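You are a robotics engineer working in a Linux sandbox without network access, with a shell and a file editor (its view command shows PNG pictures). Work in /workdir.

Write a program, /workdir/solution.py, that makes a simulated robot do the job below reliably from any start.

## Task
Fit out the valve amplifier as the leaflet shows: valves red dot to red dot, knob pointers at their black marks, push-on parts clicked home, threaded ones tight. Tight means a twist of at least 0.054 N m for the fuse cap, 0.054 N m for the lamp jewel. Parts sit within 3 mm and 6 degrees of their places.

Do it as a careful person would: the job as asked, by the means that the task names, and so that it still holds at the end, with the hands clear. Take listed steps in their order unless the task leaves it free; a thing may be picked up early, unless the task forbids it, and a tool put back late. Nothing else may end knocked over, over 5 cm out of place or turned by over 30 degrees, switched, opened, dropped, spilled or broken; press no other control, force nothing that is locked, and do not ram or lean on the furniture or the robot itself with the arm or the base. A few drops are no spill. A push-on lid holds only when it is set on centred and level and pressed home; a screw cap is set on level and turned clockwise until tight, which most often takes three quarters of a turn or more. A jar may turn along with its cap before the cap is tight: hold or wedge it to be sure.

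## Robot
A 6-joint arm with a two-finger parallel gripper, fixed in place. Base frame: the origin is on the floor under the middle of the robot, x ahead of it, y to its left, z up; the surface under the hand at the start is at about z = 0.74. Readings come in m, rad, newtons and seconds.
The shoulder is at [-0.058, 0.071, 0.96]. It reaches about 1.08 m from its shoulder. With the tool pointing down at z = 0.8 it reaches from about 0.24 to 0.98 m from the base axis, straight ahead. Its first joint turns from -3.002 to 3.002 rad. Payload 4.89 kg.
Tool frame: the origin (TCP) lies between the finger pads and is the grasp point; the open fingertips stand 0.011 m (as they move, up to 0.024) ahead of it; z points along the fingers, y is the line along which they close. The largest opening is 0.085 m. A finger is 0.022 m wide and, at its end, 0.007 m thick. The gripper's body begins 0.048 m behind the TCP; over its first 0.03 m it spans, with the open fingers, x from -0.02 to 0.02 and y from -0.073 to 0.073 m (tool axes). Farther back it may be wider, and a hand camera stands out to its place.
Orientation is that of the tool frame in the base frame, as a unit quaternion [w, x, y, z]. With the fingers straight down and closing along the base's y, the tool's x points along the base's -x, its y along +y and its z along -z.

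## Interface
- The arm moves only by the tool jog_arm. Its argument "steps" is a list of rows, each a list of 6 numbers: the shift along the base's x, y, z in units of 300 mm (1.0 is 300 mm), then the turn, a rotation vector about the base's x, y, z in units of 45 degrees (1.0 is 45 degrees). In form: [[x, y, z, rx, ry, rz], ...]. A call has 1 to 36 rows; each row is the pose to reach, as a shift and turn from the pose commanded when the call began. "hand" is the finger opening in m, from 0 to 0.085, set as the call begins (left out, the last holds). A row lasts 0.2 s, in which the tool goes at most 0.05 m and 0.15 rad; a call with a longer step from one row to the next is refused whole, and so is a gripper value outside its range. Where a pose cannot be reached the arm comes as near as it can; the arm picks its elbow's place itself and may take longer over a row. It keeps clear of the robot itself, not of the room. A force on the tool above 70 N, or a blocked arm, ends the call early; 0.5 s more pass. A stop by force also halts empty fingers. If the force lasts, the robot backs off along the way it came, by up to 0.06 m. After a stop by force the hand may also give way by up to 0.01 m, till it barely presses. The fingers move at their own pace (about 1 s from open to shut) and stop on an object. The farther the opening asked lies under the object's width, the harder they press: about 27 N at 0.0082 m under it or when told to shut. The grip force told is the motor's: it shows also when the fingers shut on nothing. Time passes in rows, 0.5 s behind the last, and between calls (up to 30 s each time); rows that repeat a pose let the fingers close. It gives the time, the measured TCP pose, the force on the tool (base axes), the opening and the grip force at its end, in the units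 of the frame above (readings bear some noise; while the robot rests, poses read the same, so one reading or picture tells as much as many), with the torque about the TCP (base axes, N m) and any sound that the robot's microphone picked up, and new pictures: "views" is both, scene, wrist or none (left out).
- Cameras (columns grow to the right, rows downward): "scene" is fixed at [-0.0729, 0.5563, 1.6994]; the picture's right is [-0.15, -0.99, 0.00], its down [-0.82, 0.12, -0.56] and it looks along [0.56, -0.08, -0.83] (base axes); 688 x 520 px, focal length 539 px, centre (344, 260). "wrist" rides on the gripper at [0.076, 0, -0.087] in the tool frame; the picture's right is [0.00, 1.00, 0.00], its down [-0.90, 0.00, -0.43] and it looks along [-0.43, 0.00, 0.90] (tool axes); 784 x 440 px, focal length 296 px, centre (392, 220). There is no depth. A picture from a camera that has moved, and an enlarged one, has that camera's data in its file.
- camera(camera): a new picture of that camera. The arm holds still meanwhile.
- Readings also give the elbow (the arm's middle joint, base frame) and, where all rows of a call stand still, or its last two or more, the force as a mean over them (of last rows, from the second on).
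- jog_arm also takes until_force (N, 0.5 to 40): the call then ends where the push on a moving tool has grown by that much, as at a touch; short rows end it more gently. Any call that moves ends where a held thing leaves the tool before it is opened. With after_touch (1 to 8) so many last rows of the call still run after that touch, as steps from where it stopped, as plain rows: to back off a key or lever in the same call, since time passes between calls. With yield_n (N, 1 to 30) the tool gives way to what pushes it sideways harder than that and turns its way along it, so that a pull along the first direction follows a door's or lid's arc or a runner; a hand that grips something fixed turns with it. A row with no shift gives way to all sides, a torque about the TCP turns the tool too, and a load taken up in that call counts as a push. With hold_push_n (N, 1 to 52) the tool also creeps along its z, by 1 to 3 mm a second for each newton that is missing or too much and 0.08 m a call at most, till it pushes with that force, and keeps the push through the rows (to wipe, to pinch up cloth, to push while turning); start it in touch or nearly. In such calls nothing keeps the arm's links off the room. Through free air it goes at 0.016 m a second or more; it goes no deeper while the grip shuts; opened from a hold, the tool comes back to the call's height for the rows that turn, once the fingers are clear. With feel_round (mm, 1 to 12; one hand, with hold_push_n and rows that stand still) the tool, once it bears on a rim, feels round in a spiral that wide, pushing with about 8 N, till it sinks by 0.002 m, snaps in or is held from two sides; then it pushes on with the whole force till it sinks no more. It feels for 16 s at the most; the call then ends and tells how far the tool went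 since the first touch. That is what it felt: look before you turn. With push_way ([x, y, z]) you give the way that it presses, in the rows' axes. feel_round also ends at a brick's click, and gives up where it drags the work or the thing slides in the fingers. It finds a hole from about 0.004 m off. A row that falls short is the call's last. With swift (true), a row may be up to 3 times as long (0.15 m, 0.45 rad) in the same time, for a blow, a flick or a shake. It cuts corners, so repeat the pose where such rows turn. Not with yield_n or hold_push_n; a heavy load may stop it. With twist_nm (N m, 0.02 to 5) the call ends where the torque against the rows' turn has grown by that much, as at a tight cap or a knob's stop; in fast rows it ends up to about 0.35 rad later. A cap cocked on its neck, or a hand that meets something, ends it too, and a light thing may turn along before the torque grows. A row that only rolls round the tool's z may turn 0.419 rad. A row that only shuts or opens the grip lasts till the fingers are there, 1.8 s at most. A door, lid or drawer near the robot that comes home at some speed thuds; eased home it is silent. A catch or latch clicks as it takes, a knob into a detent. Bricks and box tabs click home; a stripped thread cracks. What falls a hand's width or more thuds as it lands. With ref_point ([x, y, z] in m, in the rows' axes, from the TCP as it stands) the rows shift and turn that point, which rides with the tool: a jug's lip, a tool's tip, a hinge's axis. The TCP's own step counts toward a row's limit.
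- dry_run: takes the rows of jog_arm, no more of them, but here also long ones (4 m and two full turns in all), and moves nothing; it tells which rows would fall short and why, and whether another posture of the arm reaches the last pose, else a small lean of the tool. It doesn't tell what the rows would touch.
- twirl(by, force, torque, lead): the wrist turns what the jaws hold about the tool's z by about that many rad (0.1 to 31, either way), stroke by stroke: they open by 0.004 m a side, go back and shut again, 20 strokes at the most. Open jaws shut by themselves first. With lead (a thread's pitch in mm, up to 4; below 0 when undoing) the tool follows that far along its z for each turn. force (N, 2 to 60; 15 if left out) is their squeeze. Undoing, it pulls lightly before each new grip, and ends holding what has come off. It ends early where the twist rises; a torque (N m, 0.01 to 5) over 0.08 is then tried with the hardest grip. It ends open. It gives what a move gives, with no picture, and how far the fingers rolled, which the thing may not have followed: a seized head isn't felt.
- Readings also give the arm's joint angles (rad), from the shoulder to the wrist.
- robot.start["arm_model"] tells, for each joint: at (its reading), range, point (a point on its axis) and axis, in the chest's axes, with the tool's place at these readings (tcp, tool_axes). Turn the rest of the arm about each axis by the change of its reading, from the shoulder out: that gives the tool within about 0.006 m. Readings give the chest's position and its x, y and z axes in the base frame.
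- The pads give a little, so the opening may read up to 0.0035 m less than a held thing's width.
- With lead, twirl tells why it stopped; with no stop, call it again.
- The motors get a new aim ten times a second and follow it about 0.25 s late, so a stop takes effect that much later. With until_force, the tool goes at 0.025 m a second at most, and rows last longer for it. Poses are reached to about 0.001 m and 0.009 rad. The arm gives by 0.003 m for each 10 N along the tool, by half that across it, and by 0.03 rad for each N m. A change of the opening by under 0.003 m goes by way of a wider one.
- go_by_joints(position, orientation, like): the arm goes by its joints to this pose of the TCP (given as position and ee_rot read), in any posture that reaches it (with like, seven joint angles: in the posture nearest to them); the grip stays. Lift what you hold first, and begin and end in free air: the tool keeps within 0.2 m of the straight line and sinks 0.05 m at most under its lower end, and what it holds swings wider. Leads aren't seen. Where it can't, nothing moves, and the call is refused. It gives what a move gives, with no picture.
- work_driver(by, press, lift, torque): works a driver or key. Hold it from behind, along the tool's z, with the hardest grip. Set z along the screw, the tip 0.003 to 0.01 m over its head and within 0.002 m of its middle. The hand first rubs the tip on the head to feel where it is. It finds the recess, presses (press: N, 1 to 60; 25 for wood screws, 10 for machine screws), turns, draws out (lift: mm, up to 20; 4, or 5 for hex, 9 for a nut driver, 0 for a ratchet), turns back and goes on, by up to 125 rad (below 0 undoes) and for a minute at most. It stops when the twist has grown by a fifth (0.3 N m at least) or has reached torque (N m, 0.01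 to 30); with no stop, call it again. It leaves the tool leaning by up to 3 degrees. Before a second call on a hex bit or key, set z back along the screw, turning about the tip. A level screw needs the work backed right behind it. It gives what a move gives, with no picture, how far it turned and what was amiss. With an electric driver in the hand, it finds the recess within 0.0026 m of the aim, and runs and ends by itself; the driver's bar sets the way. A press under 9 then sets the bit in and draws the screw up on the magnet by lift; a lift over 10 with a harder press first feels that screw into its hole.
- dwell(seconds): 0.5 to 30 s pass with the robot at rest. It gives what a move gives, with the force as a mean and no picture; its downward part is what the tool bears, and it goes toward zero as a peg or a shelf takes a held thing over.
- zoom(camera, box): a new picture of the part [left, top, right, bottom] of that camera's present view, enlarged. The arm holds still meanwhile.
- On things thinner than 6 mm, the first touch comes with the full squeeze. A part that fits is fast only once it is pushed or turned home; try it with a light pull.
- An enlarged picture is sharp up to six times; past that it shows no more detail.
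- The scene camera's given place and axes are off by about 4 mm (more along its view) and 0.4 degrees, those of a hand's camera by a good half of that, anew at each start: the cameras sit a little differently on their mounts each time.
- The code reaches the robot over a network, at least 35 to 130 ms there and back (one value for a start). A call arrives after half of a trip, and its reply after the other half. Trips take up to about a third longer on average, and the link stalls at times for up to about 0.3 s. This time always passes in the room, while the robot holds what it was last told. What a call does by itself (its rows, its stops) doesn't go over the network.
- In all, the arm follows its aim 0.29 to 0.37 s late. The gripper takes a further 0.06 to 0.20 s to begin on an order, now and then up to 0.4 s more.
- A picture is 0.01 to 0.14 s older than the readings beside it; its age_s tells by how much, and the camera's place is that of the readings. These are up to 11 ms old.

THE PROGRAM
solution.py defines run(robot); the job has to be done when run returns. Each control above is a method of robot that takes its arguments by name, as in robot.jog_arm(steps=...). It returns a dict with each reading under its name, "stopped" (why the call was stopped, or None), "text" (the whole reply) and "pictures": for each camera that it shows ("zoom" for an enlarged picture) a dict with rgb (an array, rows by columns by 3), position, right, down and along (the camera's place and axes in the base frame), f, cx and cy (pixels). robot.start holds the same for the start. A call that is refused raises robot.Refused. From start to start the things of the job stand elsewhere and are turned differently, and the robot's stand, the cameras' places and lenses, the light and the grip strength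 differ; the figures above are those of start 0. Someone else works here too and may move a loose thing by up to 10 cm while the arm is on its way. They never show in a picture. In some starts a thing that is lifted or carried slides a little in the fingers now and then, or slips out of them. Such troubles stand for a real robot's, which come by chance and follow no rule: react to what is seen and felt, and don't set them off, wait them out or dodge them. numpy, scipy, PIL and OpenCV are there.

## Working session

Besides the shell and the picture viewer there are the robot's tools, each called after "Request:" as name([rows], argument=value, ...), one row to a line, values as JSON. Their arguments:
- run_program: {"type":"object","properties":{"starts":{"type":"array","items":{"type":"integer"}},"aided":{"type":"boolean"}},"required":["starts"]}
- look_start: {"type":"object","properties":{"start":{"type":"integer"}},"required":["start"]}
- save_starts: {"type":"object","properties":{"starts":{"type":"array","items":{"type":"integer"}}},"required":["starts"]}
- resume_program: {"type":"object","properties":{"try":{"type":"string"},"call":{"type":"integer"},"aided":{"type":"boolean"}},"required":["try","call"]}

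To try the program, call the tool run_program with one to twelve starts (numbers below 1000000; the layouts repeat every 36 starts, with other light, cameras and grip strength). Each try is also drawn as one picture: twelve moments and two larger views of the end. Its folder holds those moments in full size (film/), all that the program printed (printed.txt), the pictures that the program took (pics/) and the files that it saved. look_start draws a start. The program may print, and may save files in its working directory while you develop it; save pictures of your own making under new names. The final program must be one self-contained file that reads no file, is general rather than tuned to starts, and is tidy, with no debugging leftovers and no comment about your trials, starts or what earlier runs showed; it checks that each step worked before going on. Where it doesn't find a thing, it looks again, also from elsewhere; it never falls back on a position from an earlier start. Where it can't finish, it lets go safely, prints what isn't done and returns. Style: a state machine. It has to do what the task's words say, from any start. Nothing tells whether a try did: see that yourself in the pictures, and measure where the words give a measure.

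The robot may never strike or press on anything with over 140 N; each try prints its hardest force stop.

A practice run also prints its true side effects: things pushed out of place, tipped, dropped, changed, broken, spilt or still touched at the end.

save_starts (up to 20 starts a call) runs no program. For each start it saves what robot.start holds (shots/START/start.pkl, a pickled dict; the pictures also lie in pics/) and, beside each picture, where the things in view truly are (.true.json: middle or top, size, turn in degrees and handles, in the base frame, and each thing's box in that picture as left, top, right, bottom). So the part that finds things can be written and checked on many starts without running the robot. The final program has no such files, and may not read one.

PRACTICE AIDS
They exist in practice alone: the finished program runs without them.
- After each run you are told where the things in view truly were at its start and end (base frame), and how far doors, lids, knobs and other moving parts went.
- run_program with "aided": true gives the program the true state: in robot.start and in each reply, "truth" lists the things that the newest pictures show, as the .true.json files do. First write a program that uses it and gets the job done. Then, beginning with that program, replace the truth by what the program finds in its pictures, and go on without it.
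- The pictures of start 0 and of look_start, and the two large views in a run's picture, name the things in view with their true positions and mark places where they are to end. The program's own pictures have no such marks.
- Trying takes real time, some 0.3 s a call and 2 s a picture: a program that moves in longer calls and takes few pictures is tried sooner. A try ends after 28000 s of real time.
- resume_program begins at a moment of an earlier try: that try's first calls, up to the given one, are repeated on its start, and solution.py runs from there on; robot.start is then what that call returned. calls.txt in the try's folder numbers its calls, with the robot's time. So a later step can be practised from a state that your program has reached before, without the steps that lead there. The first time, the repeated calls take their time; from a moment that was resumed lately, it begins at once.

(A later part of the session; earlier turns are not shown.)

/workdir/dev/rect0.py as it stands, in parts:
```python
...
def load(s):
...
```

```bash
cd /workdir; ls; ls dev runs view shots | head -150
```

```text
dev
pics
runs
shots
solution.py
start0
view
dev:
base0.py
calib0.pkl
calib0.py
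circ0.py
exp1.py
exp2.py
exp3.py
hand0.py
known.py
mont.py
overview.py
rect0.py
table0.py
table1.py
table2.py
tables.pkl

runs:
002_start1
005_start4
006_start10
007_start10
007_start12
007_start27
007_start28
008_start10
009_start10
009_start12
010_start12

shots:
0
1
10
11
12
13
14
15
16
17
18
19
2
20
21
22
23
24
25
26
27
28
29
3
30
31
32
33
34
35
36
37
38
39
4
5
6
7
72
73
8
9

view:
a.png
b.png
ov0.png
ov1.png
ov2.png
ov3.png
ov4.png
ov5.png
ovrest.png
```

```bash
cd /workdir; cat dev/base0.py; cat dev/calib0.py; cat dev/known.py; cat dev/table1.py; cat dev/mont.py
```

```text
import numpy as np, pickle, time
from scipy.spatial.transform import Rotation as Rot
R0=np.diag([-1.,1,-1])
def rz(a): return Rot.from_rotvec([0,0,a]).as_matrix()
def q2R(q): return Rot.from_quat([q[1],q[2],q[3],q[0]]).as_matrix()
class Arm:
    def __init__(s,robot):
        s.r=robot; s.take(robot.start)
    def take(s,r):
        s.last=r
        s.p=np.array(r['position']); s.R=q2R(r['ee_rot']); s.q=np.array(r['joint angles'])
        return r
    def yaw(s):
        M=s.R@R0.T
        y=np.arctan2(M[1,0]-M[0,1],M[0,0]+M[1,1])
        ref=s.q[0]-s.q[-1]
        return ref+(y-ref+np.pi)%(2*np.pi)-np.pi
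    def go(s,p,R=None,step=0.045,turn=0.14,**kw):
        R=s.R if R is None else R
        d=np.array(p)-s.p; w=Rot.from_matrix(R@s.R.T).as_rotvec()
        n=int(max(1,np.ceil(np.linalg.norm(d)/step),np.ceil(np.linalg.norm(w)/turn)))
        assert n<=36
        rows=[list(d*k/n/0.3)+list(w*k/n/(np.pi/4)) for k in range(1,n+1)]
        kw.setdefault('views','none')
        return s.take(s.r.jog_arm(steps=[[float(x) for x in r] for r in rows],**kw))
    def zoom_at(s,pt,half,cam=None):
        c=s.p+s.R@np.array([0.076,0,-0.087])
        v=s.R.T@(np.array(pt)-c)
        x=v[1]; y=v@[-0.9031,0,-0.4295]; z=v@[-0.4295,0,0.9031]
        u=392+296*x/z; w=220+296*y/z; h=296*half/z
        box=[int(max(0,u-h)),int(max(0,w-h)),int(min(784,u+h)),int(min(440,w+h))]
        return s.r.zoom(camera='wrist',box=box)
import pickle,numpy as np,cv2,sys
from scipy.spatial.transform import Rotation as Rot
from scipy.optimize import least_squares
def rz(a): return Rot.from_rotvec([0,0,a]).as_matrix()
def camR(p): 
    M=np.array([p['right'],p['down'],p['along']]).T
    u,s,vt=np.linalg.svd(M); return u@vt
def red_blobs(rgb):
    f=rgb.astype(np.float32)
    red=f[...,0]-np.maximum(f[...,1],f[...,2])
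    m=(red>0.45*f[...,0])&(f[...,0]>90)
    n,lab,st,cen=cv2.connectedComponentsWithStats(m.astype(np.uint8))
    out=[]
    for i in range(1,n):
        x,y,w,h,a=st[i]
        if 60<a<3000 and a>0.65*w*h and x>4 and y>4 and x+w<rgb.shape[1]-4 and y+h<rgb.shape[0]-4:
            sub=f[y-4:y+h+4,x-4:x+w+4]; g=sub[...,1]+sub[...,2]
            border=np.median(np.r_[g[0],g[-1],g[:,0],g[:,-1]]); inn=np.median(g[lab[y-4:y+h+4,x-4:x+w+4]==i])
            wgt=np.clip((border-g)/(border-inn),0,1)*cv2.dilate((lab[y-4:y+h+4,x-4:x+w+4]==i).astype(np.uint8),np.ones((5,5)))
            wgt=np.clip((wgt-0.15)/0.7,0,1)
            yy,xx=np.mgrid[:g.shape[0],:g.shape[1]]
            out.append(((wgt*xx).sum()/wgt.sum()+x-4+.5,(wgt*yy).sum()/wgt.sum()+y-4+.5,a))
    return out
res={}
for s in (10,12,27,28):
    D=pickle.load(open(f'runs/007_start{s}/cal.pkl','rb'))
    c=np.array(D['ch']['centre']); yaw=np.radians(D['ch']['yaw'])
    obs=[]
    he=[]
    for k,v in enumerate(D['views']):
        p=v['pic']; R=camR(p)
        he.append(np.r_[v['R'].T@(p['position']-v['p']),Rot.from_matrix(v['R'].T@R).as_rotvec()])
        for u,w,a in red_blobs(p['rgb']):
            d=R@[(u-p['cx'])/p['f'],(w-p['cy'])/p['f'],1]
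            X=p['position']+d*(0.79-p['position'][2])/d[2]
            L=rz(-yaw)@(X-c)
            xs=np.array([-0.16,-0.105,-0.052,0.015,0.078,0.14])
            j=np.argmin(abs(xs-L[0]))
            if abs(L[1]+0.025)<0.012 and abs(xs[j]-L[0])<0.02: obs.append((k,j,u,w))
    he=np.array(he); print(s,'reported hand-eye',he.mean(0).round(4),he.std(0).round(4))
    def resid(x):
        dR=Rot.from_rotvec(x[3:6]).as_matrix(); r=[]
        for k,j,u,w in obs:
            p=D['views'][k]['pic']; R=camR(p)
            q=(R@dR).T@(x[7+3*j:10+3*j]-p['position']-R@x[:3])
            f=p['f']*(1+x[6])
            r+=[(q[0]/q[2]*f+p['cx']-u)*q[2]/f*1000,(q[1]/q[2]*f+p['cy']-w)*q[2]/f*1000]
        return np.array(r)
    x0=np.r_[np.zeros(7),np.concatenate([c+rz(yaw)@[xx,-0.025,-0.015] for xx in xs])]
    r=least_squares(resid,x0,x_scale=1e-3)
    print(len(obs),'rms mm',r.fun.std().round(3),'max',abs(r.fun).max().round(2),'corr',(r.x[:7]*1000).round(2))
    P=r.x[7:].reshape(6,3)
    d=P[5]-P[0]; y2=np.arctan2(d[1],d[0]); print('yaw',np.degrees(y2),np.degrees(yaw))
    print(((P-[c[0],c[1],0])@rz(y2)*1000).round(1).T)
    res[s]=(r.x,y2,P)
pickle.dump(res,open('dev/calib0.pkl','wb'))
KNOWN={10: [0.54143, -0.37318, -2.49347], 12: [0.50099, 0.4371, -0.70629], 27: [0.70853, -0.08496, -1.6616], 28: [0.48146, -0.33514, -2.43488]}
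import json,pickle,numpy as np,cv2
from scipy.optimize import minimize
def ortho(p,k=200,x0=-0.4,y0=-1.3,nx=1.9,ny=2.6,z=0.74):
    R=np.array([p['right'],p['down'],p['along']]).T
    xx,yy=np.meshgrid(x0+np.arange(nx*k)/k,y0+np.arange(ny*k)/k)
    q=(np.stack([xx,yy,0*xx+z],-1)-p['position'])@R
    q[q[...,2]<0.05]=[9,9,1]
    u=(q[...,0]/q[...,2]*p['f']+p['cx']-.5).astype(np.float32);v=(q[...,1]/q[...,2]*p['f']+p['cy']-.5).astype(np.float32)
    return cv2.remap(p['rgb'],u,v,cv2.INTER_LINEAR),xx,yy
T={}
for s in list(range(40))+[72,73]:
    st=pickle.load(open(f'shots/{s}/start.pkl','rb')); p=st['pictures']['scene']
    im,xx,yy=ortho(p,400)
    l=np.log(cv2.GaussianBlur(im,(0,0),1).astype(np.float32)+2)
    a=l[...,0]-l[...,1]; b=l[...,1]-l[...,2]
    m=((a-b>0.3)&(a>0.35)).astype(np.uint8)
    m=cv2.morphologyEx(m,cv2.MORPH_OPEN,np.ones((5,5)))
    n,lab,stt,_=cv2.connectedComponentsWithStats(m)
    m=np.isin(lab,[i for i in range(1,n) if stt[i,4]>800])
    P=np.stack([xx[m],yy[m]],-1).astype(np.float32)
    (cx,cy),(w,h),ang=cv2.minAreaRect(P)
    if w>h: w,h,ang=h,w,ang+90
    ang=(ang+90)%180-90
    T[s]=(cx,cy,w,h,ang)
    print(s,'c %.3f %.3f size %.3f %.3f ang %.1f'%T[s],'a %.2f..%.2f b %.2f..%.2f'%(*np.percentile(a[m],[2,98]),*np.percentile(b[m],[2,98])),'R',np.percentile(im[m][:,0],[2,50,98]),st['chest position'][2],st['arm_model']['point'][0],'cam',np.round(p['position'],2),p['f'],st['pictures']['wrist']['f'])
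pickle.dump(T,open('dev/tables.pkl','wb'))
import cv2,numpy as np,sys
# usage: mont.py out cols scale crop(0/1) files...
out,cols,sc,crop=sys.argv[1],int(sys.argv[2]),float(sys.argv[3]),int(sys.argv[4])
ims=[]
for f in sys.argv[5:]:
    im=cv2.imread(f)
    if crop:
        h,w=im.shape[:2]; im=im[:,(w-h)//2:(w+h)//2]
    im=cv2.resize(im,None,fx=sc,fy=sc,interpolation=cv2.INTER_AREA)
    cv2.putText(im,f.split('/')[-1][:14],(3,12),0,0.4,(0,255,255),1)
    ims.append(im)
H=max(i.shape[0] for i in ims);W=max(i.shape[1] for i in ims)
rows=(len(ims)+cols-1)//cols
M=np.zeros((rows*H,cols*W,3),np.uint8)
for k,i in enumerate(ims): M[k//cols*H:k//cols*H+i.shape[0],k%cols*W:k%cols*W+i.shape[1]]=i
cv2.imwrite(out,M)
```

View /workdir/start0/pics/000_scene.png

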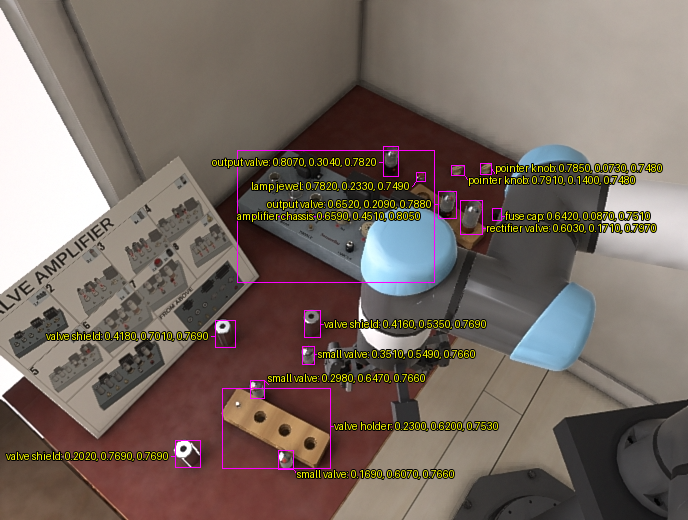

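```bash
cd /workdir; cat dev/exp2.py | head -150; cat shots/0/pics/*scene.true.json | head -c 3000; ls shots/0/pics
```

```text
LOG=open('log.txt','w')
def L(*a): print(*a,file=LOG,flush=True)
def extra(r):
    skip=('time','position','ee_rot','force','ft_torque','grip_width','gripper_force','joint angles','elbow','chest','joints allow')
    return ' | '.join(l for l in r['text'].split('\n') if not l.startswith(skip))
def wrap(a): return (a+np.pi)%(2*np.pi)-np.pi
def tip(w): return 0.024-0.05715*(1-np.sqrt(1-(w/2/0.05715-0.09)**2))
def run(robot):
    a=Arm(robot)
    things=robot.start['truth']
    ch=[t for t in things if t['name']=='amplifier chassis'][0]
    cx,cy,cyaw=min(KNOWN.values(),key=lambda k:np.hypot(k[0]-ch['centre'][0],k[1]-ch['centre'][1]))
    O=np.array([cx,cy,0.797])
    def site(x,y): return O+rz(cyaw)@np.array([x,y,0])/1000
    def fine(p,R,n=3):
        for k in range(n):
            if k and np.linalg.norm((np.array(p)-a.p)[:2])<0.0003: break
            a.go(p,R)
    def st(tag,ref):
        r=a.last
        L(tag,np.round((a.p-ref)*1000,1),'yaw %.2f'%a.yaw(),'F',r['force'],'T',r['ft_torque'],'w',r['grip_width'],r['gripper_force'],r['stopped'],extra(r))
    def lift(z): a.go([a.p[0],a.p[1],z])
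    def travel(p,y):
        y0=a.yaw(); p0=a.p.copy(); p=np.array([p[0],p[1],a.p[2]])
        n=2 if abs(y-y0)>2.5 else 1
        for k in range(1,n+1): a.go(p0+(p-p0)*k/n,rz(y0+(y-y0)*k/n)@R0)
    def of(n): return [t for t in things if t['name']==n and t['tilt']<5]
    if abs(cx-0.541)<0.01:
        S=robot.start['pictures']['scene']; out=[]
        Rc=np.array([S['right'],S['down'],S['along']]).T
        lift(1.15)
        P=np.array([0.6,-0.1,1.1]); d=P+[0,0,0.1]-S['position']; d/=np.linalg.norm(d)
        az=np.arctan2(d[1],d[0]); el=np.arcsin(-d[2])
        Rf=rz(az)@Rot.from_rotvec([0,el,0]).as_matrix()@R0
        for R,w in ((Rf,0.085),(Rf,0.04),(Rf,0.012),(Rf@rz(-np.pi/2),0.03)):
            a.go(P,R,hand=w); a.go(P,R); a.go(P,R)
            q=(a.p-a.R[:,2]*0.1-S['position'])@Rc; u=q[0]/q[2]*S['f']+S['cx']; v=q[1]/q[2]*S['f']+S['cy']; h=0.16*S['f']/q[2]
            z=robot.zoom(camera='scene',box=[int(u-h),int(v-h),int(u+h),int(v+h)])
            out.append((z['pictures']['zoom'],a.p,a.R,w))
        pickle.dump(out,open('hand.pkl','wb'))
        a.go([0.5,-0.3,1.1],rz(-0.7)@R0,hand=0)
        c=np.array([0.563,-0.388,0]); T=rz(-np.pi/4)
        for n,pos in ((T[:,0],[0.22,-0.2,0.98]),(T[:,0],[0.22,-0.35,0.98]),(-T[:,1],[0.1,-0.42,0.98]),(-T[:,1],[-0.15,-0.42,0.98])):
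            R=rz(np.arctan2(n[1],n[0]))@Rot.from_rotvec([0,-0.9,0]).as_matrix()@R0
            p=c+T@pos
            a.go(p-n*0.05,R); a.go(p+n*0.2,R,until_force=3); st('wall',c); L('tip',(a.p+a.R[:,2]*0.0245-c)@T); a.go(p-n*0.05,R)
        a.go([0.5,-0.3,1.1],rz(-0.7)@R0)
        for r in (0.9,0.92,0.93,0.95):
            d=np.array([0.06+r,0,0.82])-a.p; w=Rot.from_matrix(R0@a.R.T).as_rotvec()
            L(r,robot.dry_run(steps=[[float(x) for x in list(d/0.3)+list(w/(np.pi/4))]])['text'])
        return
    for name,x,wid,grip,top in (('fuse cap',75,0.018,0.008,0.0215),('lamp jewel',150,0.02,0.003,0.014)):
        t=of(name)[0]; L('=====',t); c=np.array(t['centre']); y=np.arctan2(c[1],c[0])
        if np.hypot(c[0]-0.06,c[1])>0.915: continue
        lift(1.0); travel(c,y); R=rz(y)@R0
        g=np.array([c[0],c[1],0.74+grip+tip(wid)])
        a.go(g+[0,0,0.04],R,hand=wid+0.016); fine(g,R); a.go(a.p,a.R,hand=0); st('grip',g)
        lift(1.0); dst=site(x,-67.1); y=np.arctan2(dst[1],dst[0]); travel(dst,y-0*0.8); R=a.R
        a.zoom_at(a.p+a.R@[0,0,0.015],0.03)
        base=dst+[0,0,grip+tip(wid)]; R=rz(y)@R0
        fine(base+[0,0,top+0.003],R,5)
        a.go(base-[0,0,0.002],R,until_force=4,step=0.002); st('touch',base)
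        for k in range(6):
            for j in range(6):
                a.take(robot.jog_arm(steps=[[0,0,0,0,0,-0.12/(np.pi/4)*i] for i in (1,2,3,3,3,3)],views='none',hold_push_n=4,twist_nm=0.12)); st('turn',base)
                if a.last['stopped']: break
            a.take(robot.dwell(seconds=2)); st('dwell',base)
            r=a.zoom_at(a.p+a.R@[0,0,0.015],0.03)
            L([ (t['name'],t['centre'],t['yaw'],t['tilt'],t['foot_top_z']) for t in r['truth'] if np.hypot(*(np.array(t['centre'])-base)[:2])<0.02])
            a.go(a.p,a.R,hand=wid+0.008)
            if j<5: break
            p=np.array([base[0],base[1],a.p[2]]); a.go(p,R); a.go(p,R,hand=0); st('regrip',base)
        lift(1.0)
{"time_s": 0.0, "things": [{"name": "amplifier chassis", "centre": [0.659, 0.451, 0.805], "size": [0.4, 0.19, 0.13], "yaw": -131.0, "tilt": 0, "foot_top_z": [0.74, 0.87], "box": [237, 150, 434, 282]}, {"name": "glass fuse", "centre": [0.273, 0.681, 0.76], "size": [0.006, 0.006, 0.032], "yaw": -35.0, "tilt": 0, "foot_top_z": [0.744, 0.776]}, {"name": "small valve", "centre": [0.169, 0.607, 0.766], "size": [0.021, 0.021, 0.052], "yaw": -96.0, "tilt": 0, "foot_top_z": [0.74, 0.792], "box": [278, 450, 293, 469]}, {"name": "valve shield", "centre": [0.418, 0.701, 0.769], "size": [0.029, 0.029, 0.058], "yaw": 109.0, "tilt": 0, "foot_top_z": [0.74, 0.798], "box": [215, 320, 235, 347]}, {"name": "small valve", "centre": [0.351, 0.549, 0.766], "size": [0.021, 0.021, 0.052], "yaw": 131.0, "tilt": 0, "foot_top_z": [0.74, 0.792], "box": [302, 346, 314, 364]}, {"name": "valve shield", "centre": [0.202, 0.769, 0.769], "size": [0.029, 0.029, 0.058], "yaw": -27.0, "tilt": 0, "foot_top_z": [0.74, 0.798], "box": [175, 440, 200, 467]}, {"name": "small valve", "centre": [0.298, 0.647, 0.766], "size": [0.021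, 0.021, 0.052], "yaw": -133.0, "tilt": 0, "foot_top_z": [0.74, 0.792], "box": [250, 380, 264, 398]}, {"name": "valve shield", "centre": [0.416, 0.535, 0.769], "size": [0.029, 0.029, 0.058], "yaw": -51.0, "tilt": 0, "foot_top_z": [0.74, 0.798], "box": [304, 310, 320, 337]}, {"name": "output valve", "centre": [0.652, 0.209, 0.788], "size": [0.032, 0.032, 0.084], "yaw": -82.0, "tilt": 0, "foot_top_z": [0.746, 0.83], "box": [438, 191, 456, 218]}, {"name": "output valve", "centre": [0.807, 0.304, 0.782], "size": [0.032, 0.032, 0.084], "yaw": -67.0, "tilt": 0, "foot_top_z": [0.74, 0.824], "box": [383, 146, 398, 176]}, {"name": "rectifier valve", "centre": [0.603, 0.171, 0.797], "size": [0.032, 0.032, 0.102], "yaw": -37.0, "tilt": 0, "foot_top_z": [0.746, 0.848], "box": [460, 200, 482, 234]}, {"name": "pointer knob", "centre": [0.791, 0.14, 0.748], "size": [0.022, 0.03, 0.015], "yaw": -166.0, "tilt": 0, "foot_top_z": [0.74, 0.755], "box": [451, 165, 464, 175]}, {"name": "pointer knob", "centre": [0.785, 0.073, 0.748], "size": [0.022, 0.03, 0.015], "yaw": 26.0, "tilt": 0, "foot_top_z": [0.74, 0.755], "box": [480, 163, 491, 174]}, {"name": "fuse cap", "centre": [0.642, 0.087, 0.751], "size": [0.018, 0.018, 0.022], "yaw": 169.0, "tilt": 0, "foot_top_z": [0.74, 0.762], "box": [492, 208, 501, 220]}, {"name": "lamp jewel", "centre": [0.782, 0.233, 0.749], "size": [0.02, 0.02, 0.017], "yaw": -135.0, "tilt": 0, "foot_top_z": [0.74, 0.757], "box": [416, 172, 425, 181]}, {"name": "valve holder", "centre": [0.23, 0.62, 0.753], "size": [0.056, 0.19, 0.026], "yaw": -35.0, "tilt": 0, "foot_top_z": [0.74, 0.766], "box": [222, 388, 330, 468]}]}000_scene.json
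000_scene.png
000_scene.true.json
000_wrist.json
000_wrist.png
000_wrist.true.json
```

```bash
cd /workdir; ls runs/006_start10/pics/*.png | wc -l; ls runs/006_start10/pics/*.png | tr '\n' ' ' | sed 's#runs/006_start10/pics/##g'; cat runs/006_start10/pics/010_zoom.json; python3 -c "
import pickle
s=pickle.load(open('shots/0/start.pkl','rb'))
print(s['arm_model']); print(s['text']); print({k:v for k,v in s['pictures']['wrist'].items() if k!='rgb'})"
```

```text
22
000_scene.png 000_wrist.png 003_wrist.png 006_zoom.png 008_zoom.png 010_zoom.png 012_zoom.png 018_zoom.png 022_zoom.png 027_zoom.png 032_zoom.png 037_zoom.png 041_zoom.png 046_zoom.png 051_zoom.png 056_zoom.png 061_zoom.png 065_zoom.png 070_zoom.png 075_zoom.png 080_zoom.png 085_zoom.png {"position": [0.4722, -0.3644, 0.9991], "right": [0.7989, 0.6015, 0.0012], "down": [0.5442, -0.7235, 0.4249], "along": [0.2564, -0.3387, -0.9053], "f": 862.7, "cx": 396.4, "cy": 553.6, "age_s": 0.099}{'at': [1.02817, -0.06824, 0.0, 1.85895, 1.79071, 1.5708, 1.028], 'range': [[-2.96706, 2.96706], [-1.65806, 1.95477], [0.0, 0.0], [0.03491, 2.86234], [-1.15192, 4.76475], [-2.96706, 2.96706], [-3.05433, 3.05433]], 'point': [[0.06, 0.0, 0.0], [-0.0582, 0.0713, 0.0], [-0.0582, 0.0713, 0.0], [0.039, -0.0212, 0.424], [0.2366, 0.3064, 0.3385], [0.1279, 0.372, 0.3385], [0.1795, 0.4576, 0.2385]], 'axis': [[0.0, 0.0, 1.0], [-0.8563, 0.5165, 0.0], [0.0, 0.0, 0.0], [-0.8563, 0.5165, 0.0], [0.8563, -0.5165, 0.0], [-0.5165, -0.8563, 0.0], [0.0, 0.0, -1.0]], 'slides': [False, False, False, False, False, False, False], 'tcp': [0.1795, 0.4576, 0.0964], 'tool_axes': [[-1.0, 0.0, 0.0], [0.0, 1.0, 0.0], [0.0, 0.0, -1.0]]}
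time: 0.0
position: [0.1795, 0.4575, 1.0564]
ee_rot: [0.0, 0.0, 1.0, 0.0]
force: [-0.5, 0.1, 0.6]
ft_torque: [-0.02, 0.03, 0.01]
grip_width: 0.0853
gripper_force: 0.0
joint angles: [1.028, -0.068, 0.0, 1.859, 1.791, 1.571, 1.028]
elbow: [0.0405, -0.0229, 1.3844]
chest position: [0.0, 0.0, 0.96]
chest axes: [[1.0, 0.0, 0.0], [0.0, 1.0, 0.0], [0.0, 0.0, 1.0]]
{'position': array([0.1038, 0.4573, 1.1427]), 'right': array([ 2.0e-04,  1.0e+00, -2.7e-03]), 'down': array([0.9035, 0.001 , 0.4287]), 'along': array([ 0.4287, -0.0025, -0.9035]), 'f': 296.1, 'cx': 392.0, 'cy': 220.0, 'age_s': 0.044}
```

```bash
cd /workdir; python3 - <<'E'
import json,pickle,numpy as np
T=pickle.load(open('dev/tables.pkl','rb'))
for s in range(36):
    th={}
    for c in ('scene','wrist'):
        for t in json.load(open(f'shots/{s}/pics/000_{c}.true.json'))['things']:
            th[(t['name'],tuple(t['centre']))]=t
    th=list(th.values())
    def z(n): return [('L' if t['tilt']>20 else '%d'%round((t['foot_top_z'][0]-0.74)*1000)) for t in th if t['name']==n]
    print(s,len(th),'small',z('small valve'),'out',z('output valve'),'rect',z('rectifier valve'),'fuse',z('glass fuse'),'sh',z('valve shield'),'kn',z('pointer knob'),'cap',z('fuse cap'),'j',z('lamp jewel'),'hold',len(z('valve holder')))
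E
```

```text
0 16 small ['0', '0', '0'] out ['6', '0'] rect ['6'] fuse ['4'] sh ['0', '0', '0'] kn ['0', '0'] cap ['0'] j ['0'] hold 1
1 15 small ['0', '0', '0'] out ['6', '0'] rect ['L'] fuse [] sh ['0', '0', '0'] kn ['0', '0', '0'] cap ['0'] j ['0'] hold 0
2 16 small ['13', '0', '0'] out ['6', '0'] rect ['6'] fuse [] sh ['0', '0', '0'] kn ['0', '0', '0'] cap ['0'] j ['0'] hold 1
3 16 small ['0', '0', '13'] out ['6', '0'] rect ['L'] fuse [] sh ['0', '0', '0'] kn ['0', '0', '0'] cap ['0'] j ['0'] hold 1
4 16 small ['0', '0', '0'] out ['6', '0'] rect ['6'] fuse [] sh ['0', '0', '0'] kn ['0', '0', '0'] cap ['0'] j ['0'] hold 1
5 15 small ['0', '0', '0'] out ['6', '6'] rect ['6'] fuse [] sh ['0', '0', '0'] kn ['0', '0', '0'] cap ['0'] j ['0'] hold 0
6 16 small ['0', '13', '0'] out ['6', '0'] rect ['L'] fuse ['4'] sh ['0', '0', '0'] kn ['0', '0'] cap ['0'] j ['0'] hold 1
7 15 small ['0', '0', 'L'] out ['6', '0'] rect ['L'] fuse [] sh ['0', '0', '0'] kn ['0', '0', '0'] cap ['0'] j ['0'] hold 0
8 15 small ['0', '13', '0'] out ['0', '0'] rect ['6'] fuse [] sh ['0', '0', '0'] kn ['0', '0', '0'] cap ['0'] j ['0'] hold 0
9 15 small ['0', '0', '0'] out ['6', '0'] rect ['6'] fuse [] sh ['0', '0', '0'] kn ['0', '0', '0'] cap ['0'] j ['0'] hold 0
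10 16 small ['13', '13', '0'] out ['6', '6'] rect ['L'] fuse ['4'] sh ['0', '0', '0'] kn ['0', '0', '0'] cap ['0'] j ['0'] hold 0
11 16 small ['13', '13', '0'] out ['6', '6'] rect ['L'] fuse [] sh ['0', '0', '0'] kn ['0', '0', '0'] cap ['0'] j ['0'] hold 1
12 15 small ['0', '13', '0'] out ['6', '0'] rect ['6'] fuse [] sh ['0', '0', '0'] kn ['0', '0', '0'] cap ['0'] j ['0'] hold 0
13 16 small ['0', '0', '0'] out ['6', '6'] rect ['L'] fuse [] sh ['0', '0', '0'] kn ['0', '0', '0'] cap ['0'] j ['0'] hold 1
14 16 small ['0', '0', '0'] out ['6', '0'] rect ['6'] fuse ['4'] sh ['0', '0', '0'] kn ['0', '0', '0'] cap ['0'] j ['0'] hold 0
15 15 small ['0', '0', '0'] out ['6', '6'] rect ['L'] fuse [] sh ['0', '0', '0'] kn ['0', '0', '0'] cap ['0'] j ['0'] hold 0
16 16 small ['0', '0', '0'] out ['6', '0'] rect ['6'] fuse [] sh ['0', '0', '0'] kn ['0', '0', '0'] cap ['0'] j ['0'] hold 1
17 15 small ['0', '0', '0'] out ['6', '6'] rect ['L'] fuse [] sh ['0', '0', '0'] kn ['0', '0', '0'] cap ['0'] j ['0'] hold 0
18 14 small ['0', '0', '0'] out ['6', '0'] rect ['6'] fuse [] sh ['0', '0', '0'] kn ['0', '0'] cap ['0'] j [] hold 1
19 16 small ['0', '13', '0'] out ['0', '0'] rect ['6'] fuse [] sh ['0', '0', '0'] kn ['0', '0', '0'] cap ['0'] j ['0'] hold 1
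20 16 small ['0', '13', '0'] out ['6', '6'] rect ['L'] fuse [] sh ['0', '0', '0'] kn ['0', '0', '0'] cap ['0'] j [] hold 1
21 15 small ['0', '0', '0'] out ['6', '0'] rect ['6'] fuse [] sh ['0', '0', '0'] kn ['0', '0'] cap ['0'] j ['0'] hold 1
22 15 small ['0', '13', '0'] out ['6', '6'] rect ['6'] fuse [] sh ['0', '0', '0'] kn ['0', '0', '0'] cap ['0'] j ['0'] hold 0
23 16 small ['13', '0', '0'] out ['6', '0'] rect ['6'] fuse [] sh ['0', '0', '0'] kn ['0', '0', '0'] cap ['0'] j ['0'] hold 0
24 16 small ['13', '0', '0'] out ['6', '0'] rect ['6'] fuse [] sh ['0', '0', '0'] kn ['0', '0', '0'] cap ['0'] j ['0'] hold 1
25 14 small ['0', '0', '0'] out ['6', '6'] rect ['L'] fuse [] sh ['0', '0', '0'] kn ['0', '0'] cap ['0'] j [] hold 1
26 16 small ['0', '0', '0'] out ['6', '0'] rect ['6'] fuse [] sh ['0', '0', '0'] kn ['0', '0', '0'] cap ['0'] j ['0'] hold 1
27 16 small ['0', '0', '13'] out ['6', '0'] rect ['6'] fuse [] sh ['0', '0', '0'] kn ['0', '0', '0'] cap ['0'] j ['0'] hold 1
28 13 small ['13', '0', '0'] out ['6', '0'] rect ['6'] fuse [] sh ['0', '0', '0'] kn ['0', '0'] cap [] j [] hold 1
29 15 small ['0', '0', '0'] out ['6', '6'] rect ['6'] fuse [] sh ['0', '0', '0'] kn ['0', '0', '0'] cap [] j ['0'] hold 1
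30 16 small ['13', '13', '0'] out ['6', '0'] rect ['6'] fuse [] sh ['0', '0', '0'] kn ['0', '0', '0'] cap ['0'] j ['0'] hold 1
31 15 small ['0', '13', '13'] out ['0', '0'] rect ['6'] fuse [] sh ['0', '0', '0'] kn ['0', '0', '0'] cap ['0'] j [] hold 1
32 15 small ['0', '13', '13'] out ['6', '0'] rect ['L'] fuse [] sh ['0', '0', '0'] kn ['0', '0', '0'] cap ['0'] j ['0'] hold 0
33 15 small ['13', '0', '0'] out ['6', '0'] rect ['6'] fuse [] sh ['0', '0', '0'] kn ['0', '0', '0'] cap ['0'] j ['0'] hold 0
34 16 small ['0', '0', '0'] out ['6', '6'] rect ['L'] fuse ['4'] sh ['0', '0', '0'] kn ['0', '0', '0'] cap ['0'] j ['0'] hold 0
35 16 small ['0', '13', '0'] out ['6', '0'] rect ['L'] fuse [] sh ['0', '0', '0'] kn ['0', '0', '0'] cap ['0'] j ['0'] hold 1
```

```bash
cd /workdir; python3 dev/mont.py view/a.png 6 0.55 1 runs/006_start10/pics/0{18,22,27,32,37,41,46,51,56,61,65,70,75,80,85}_zoom.png
```

```text
(no output)
```

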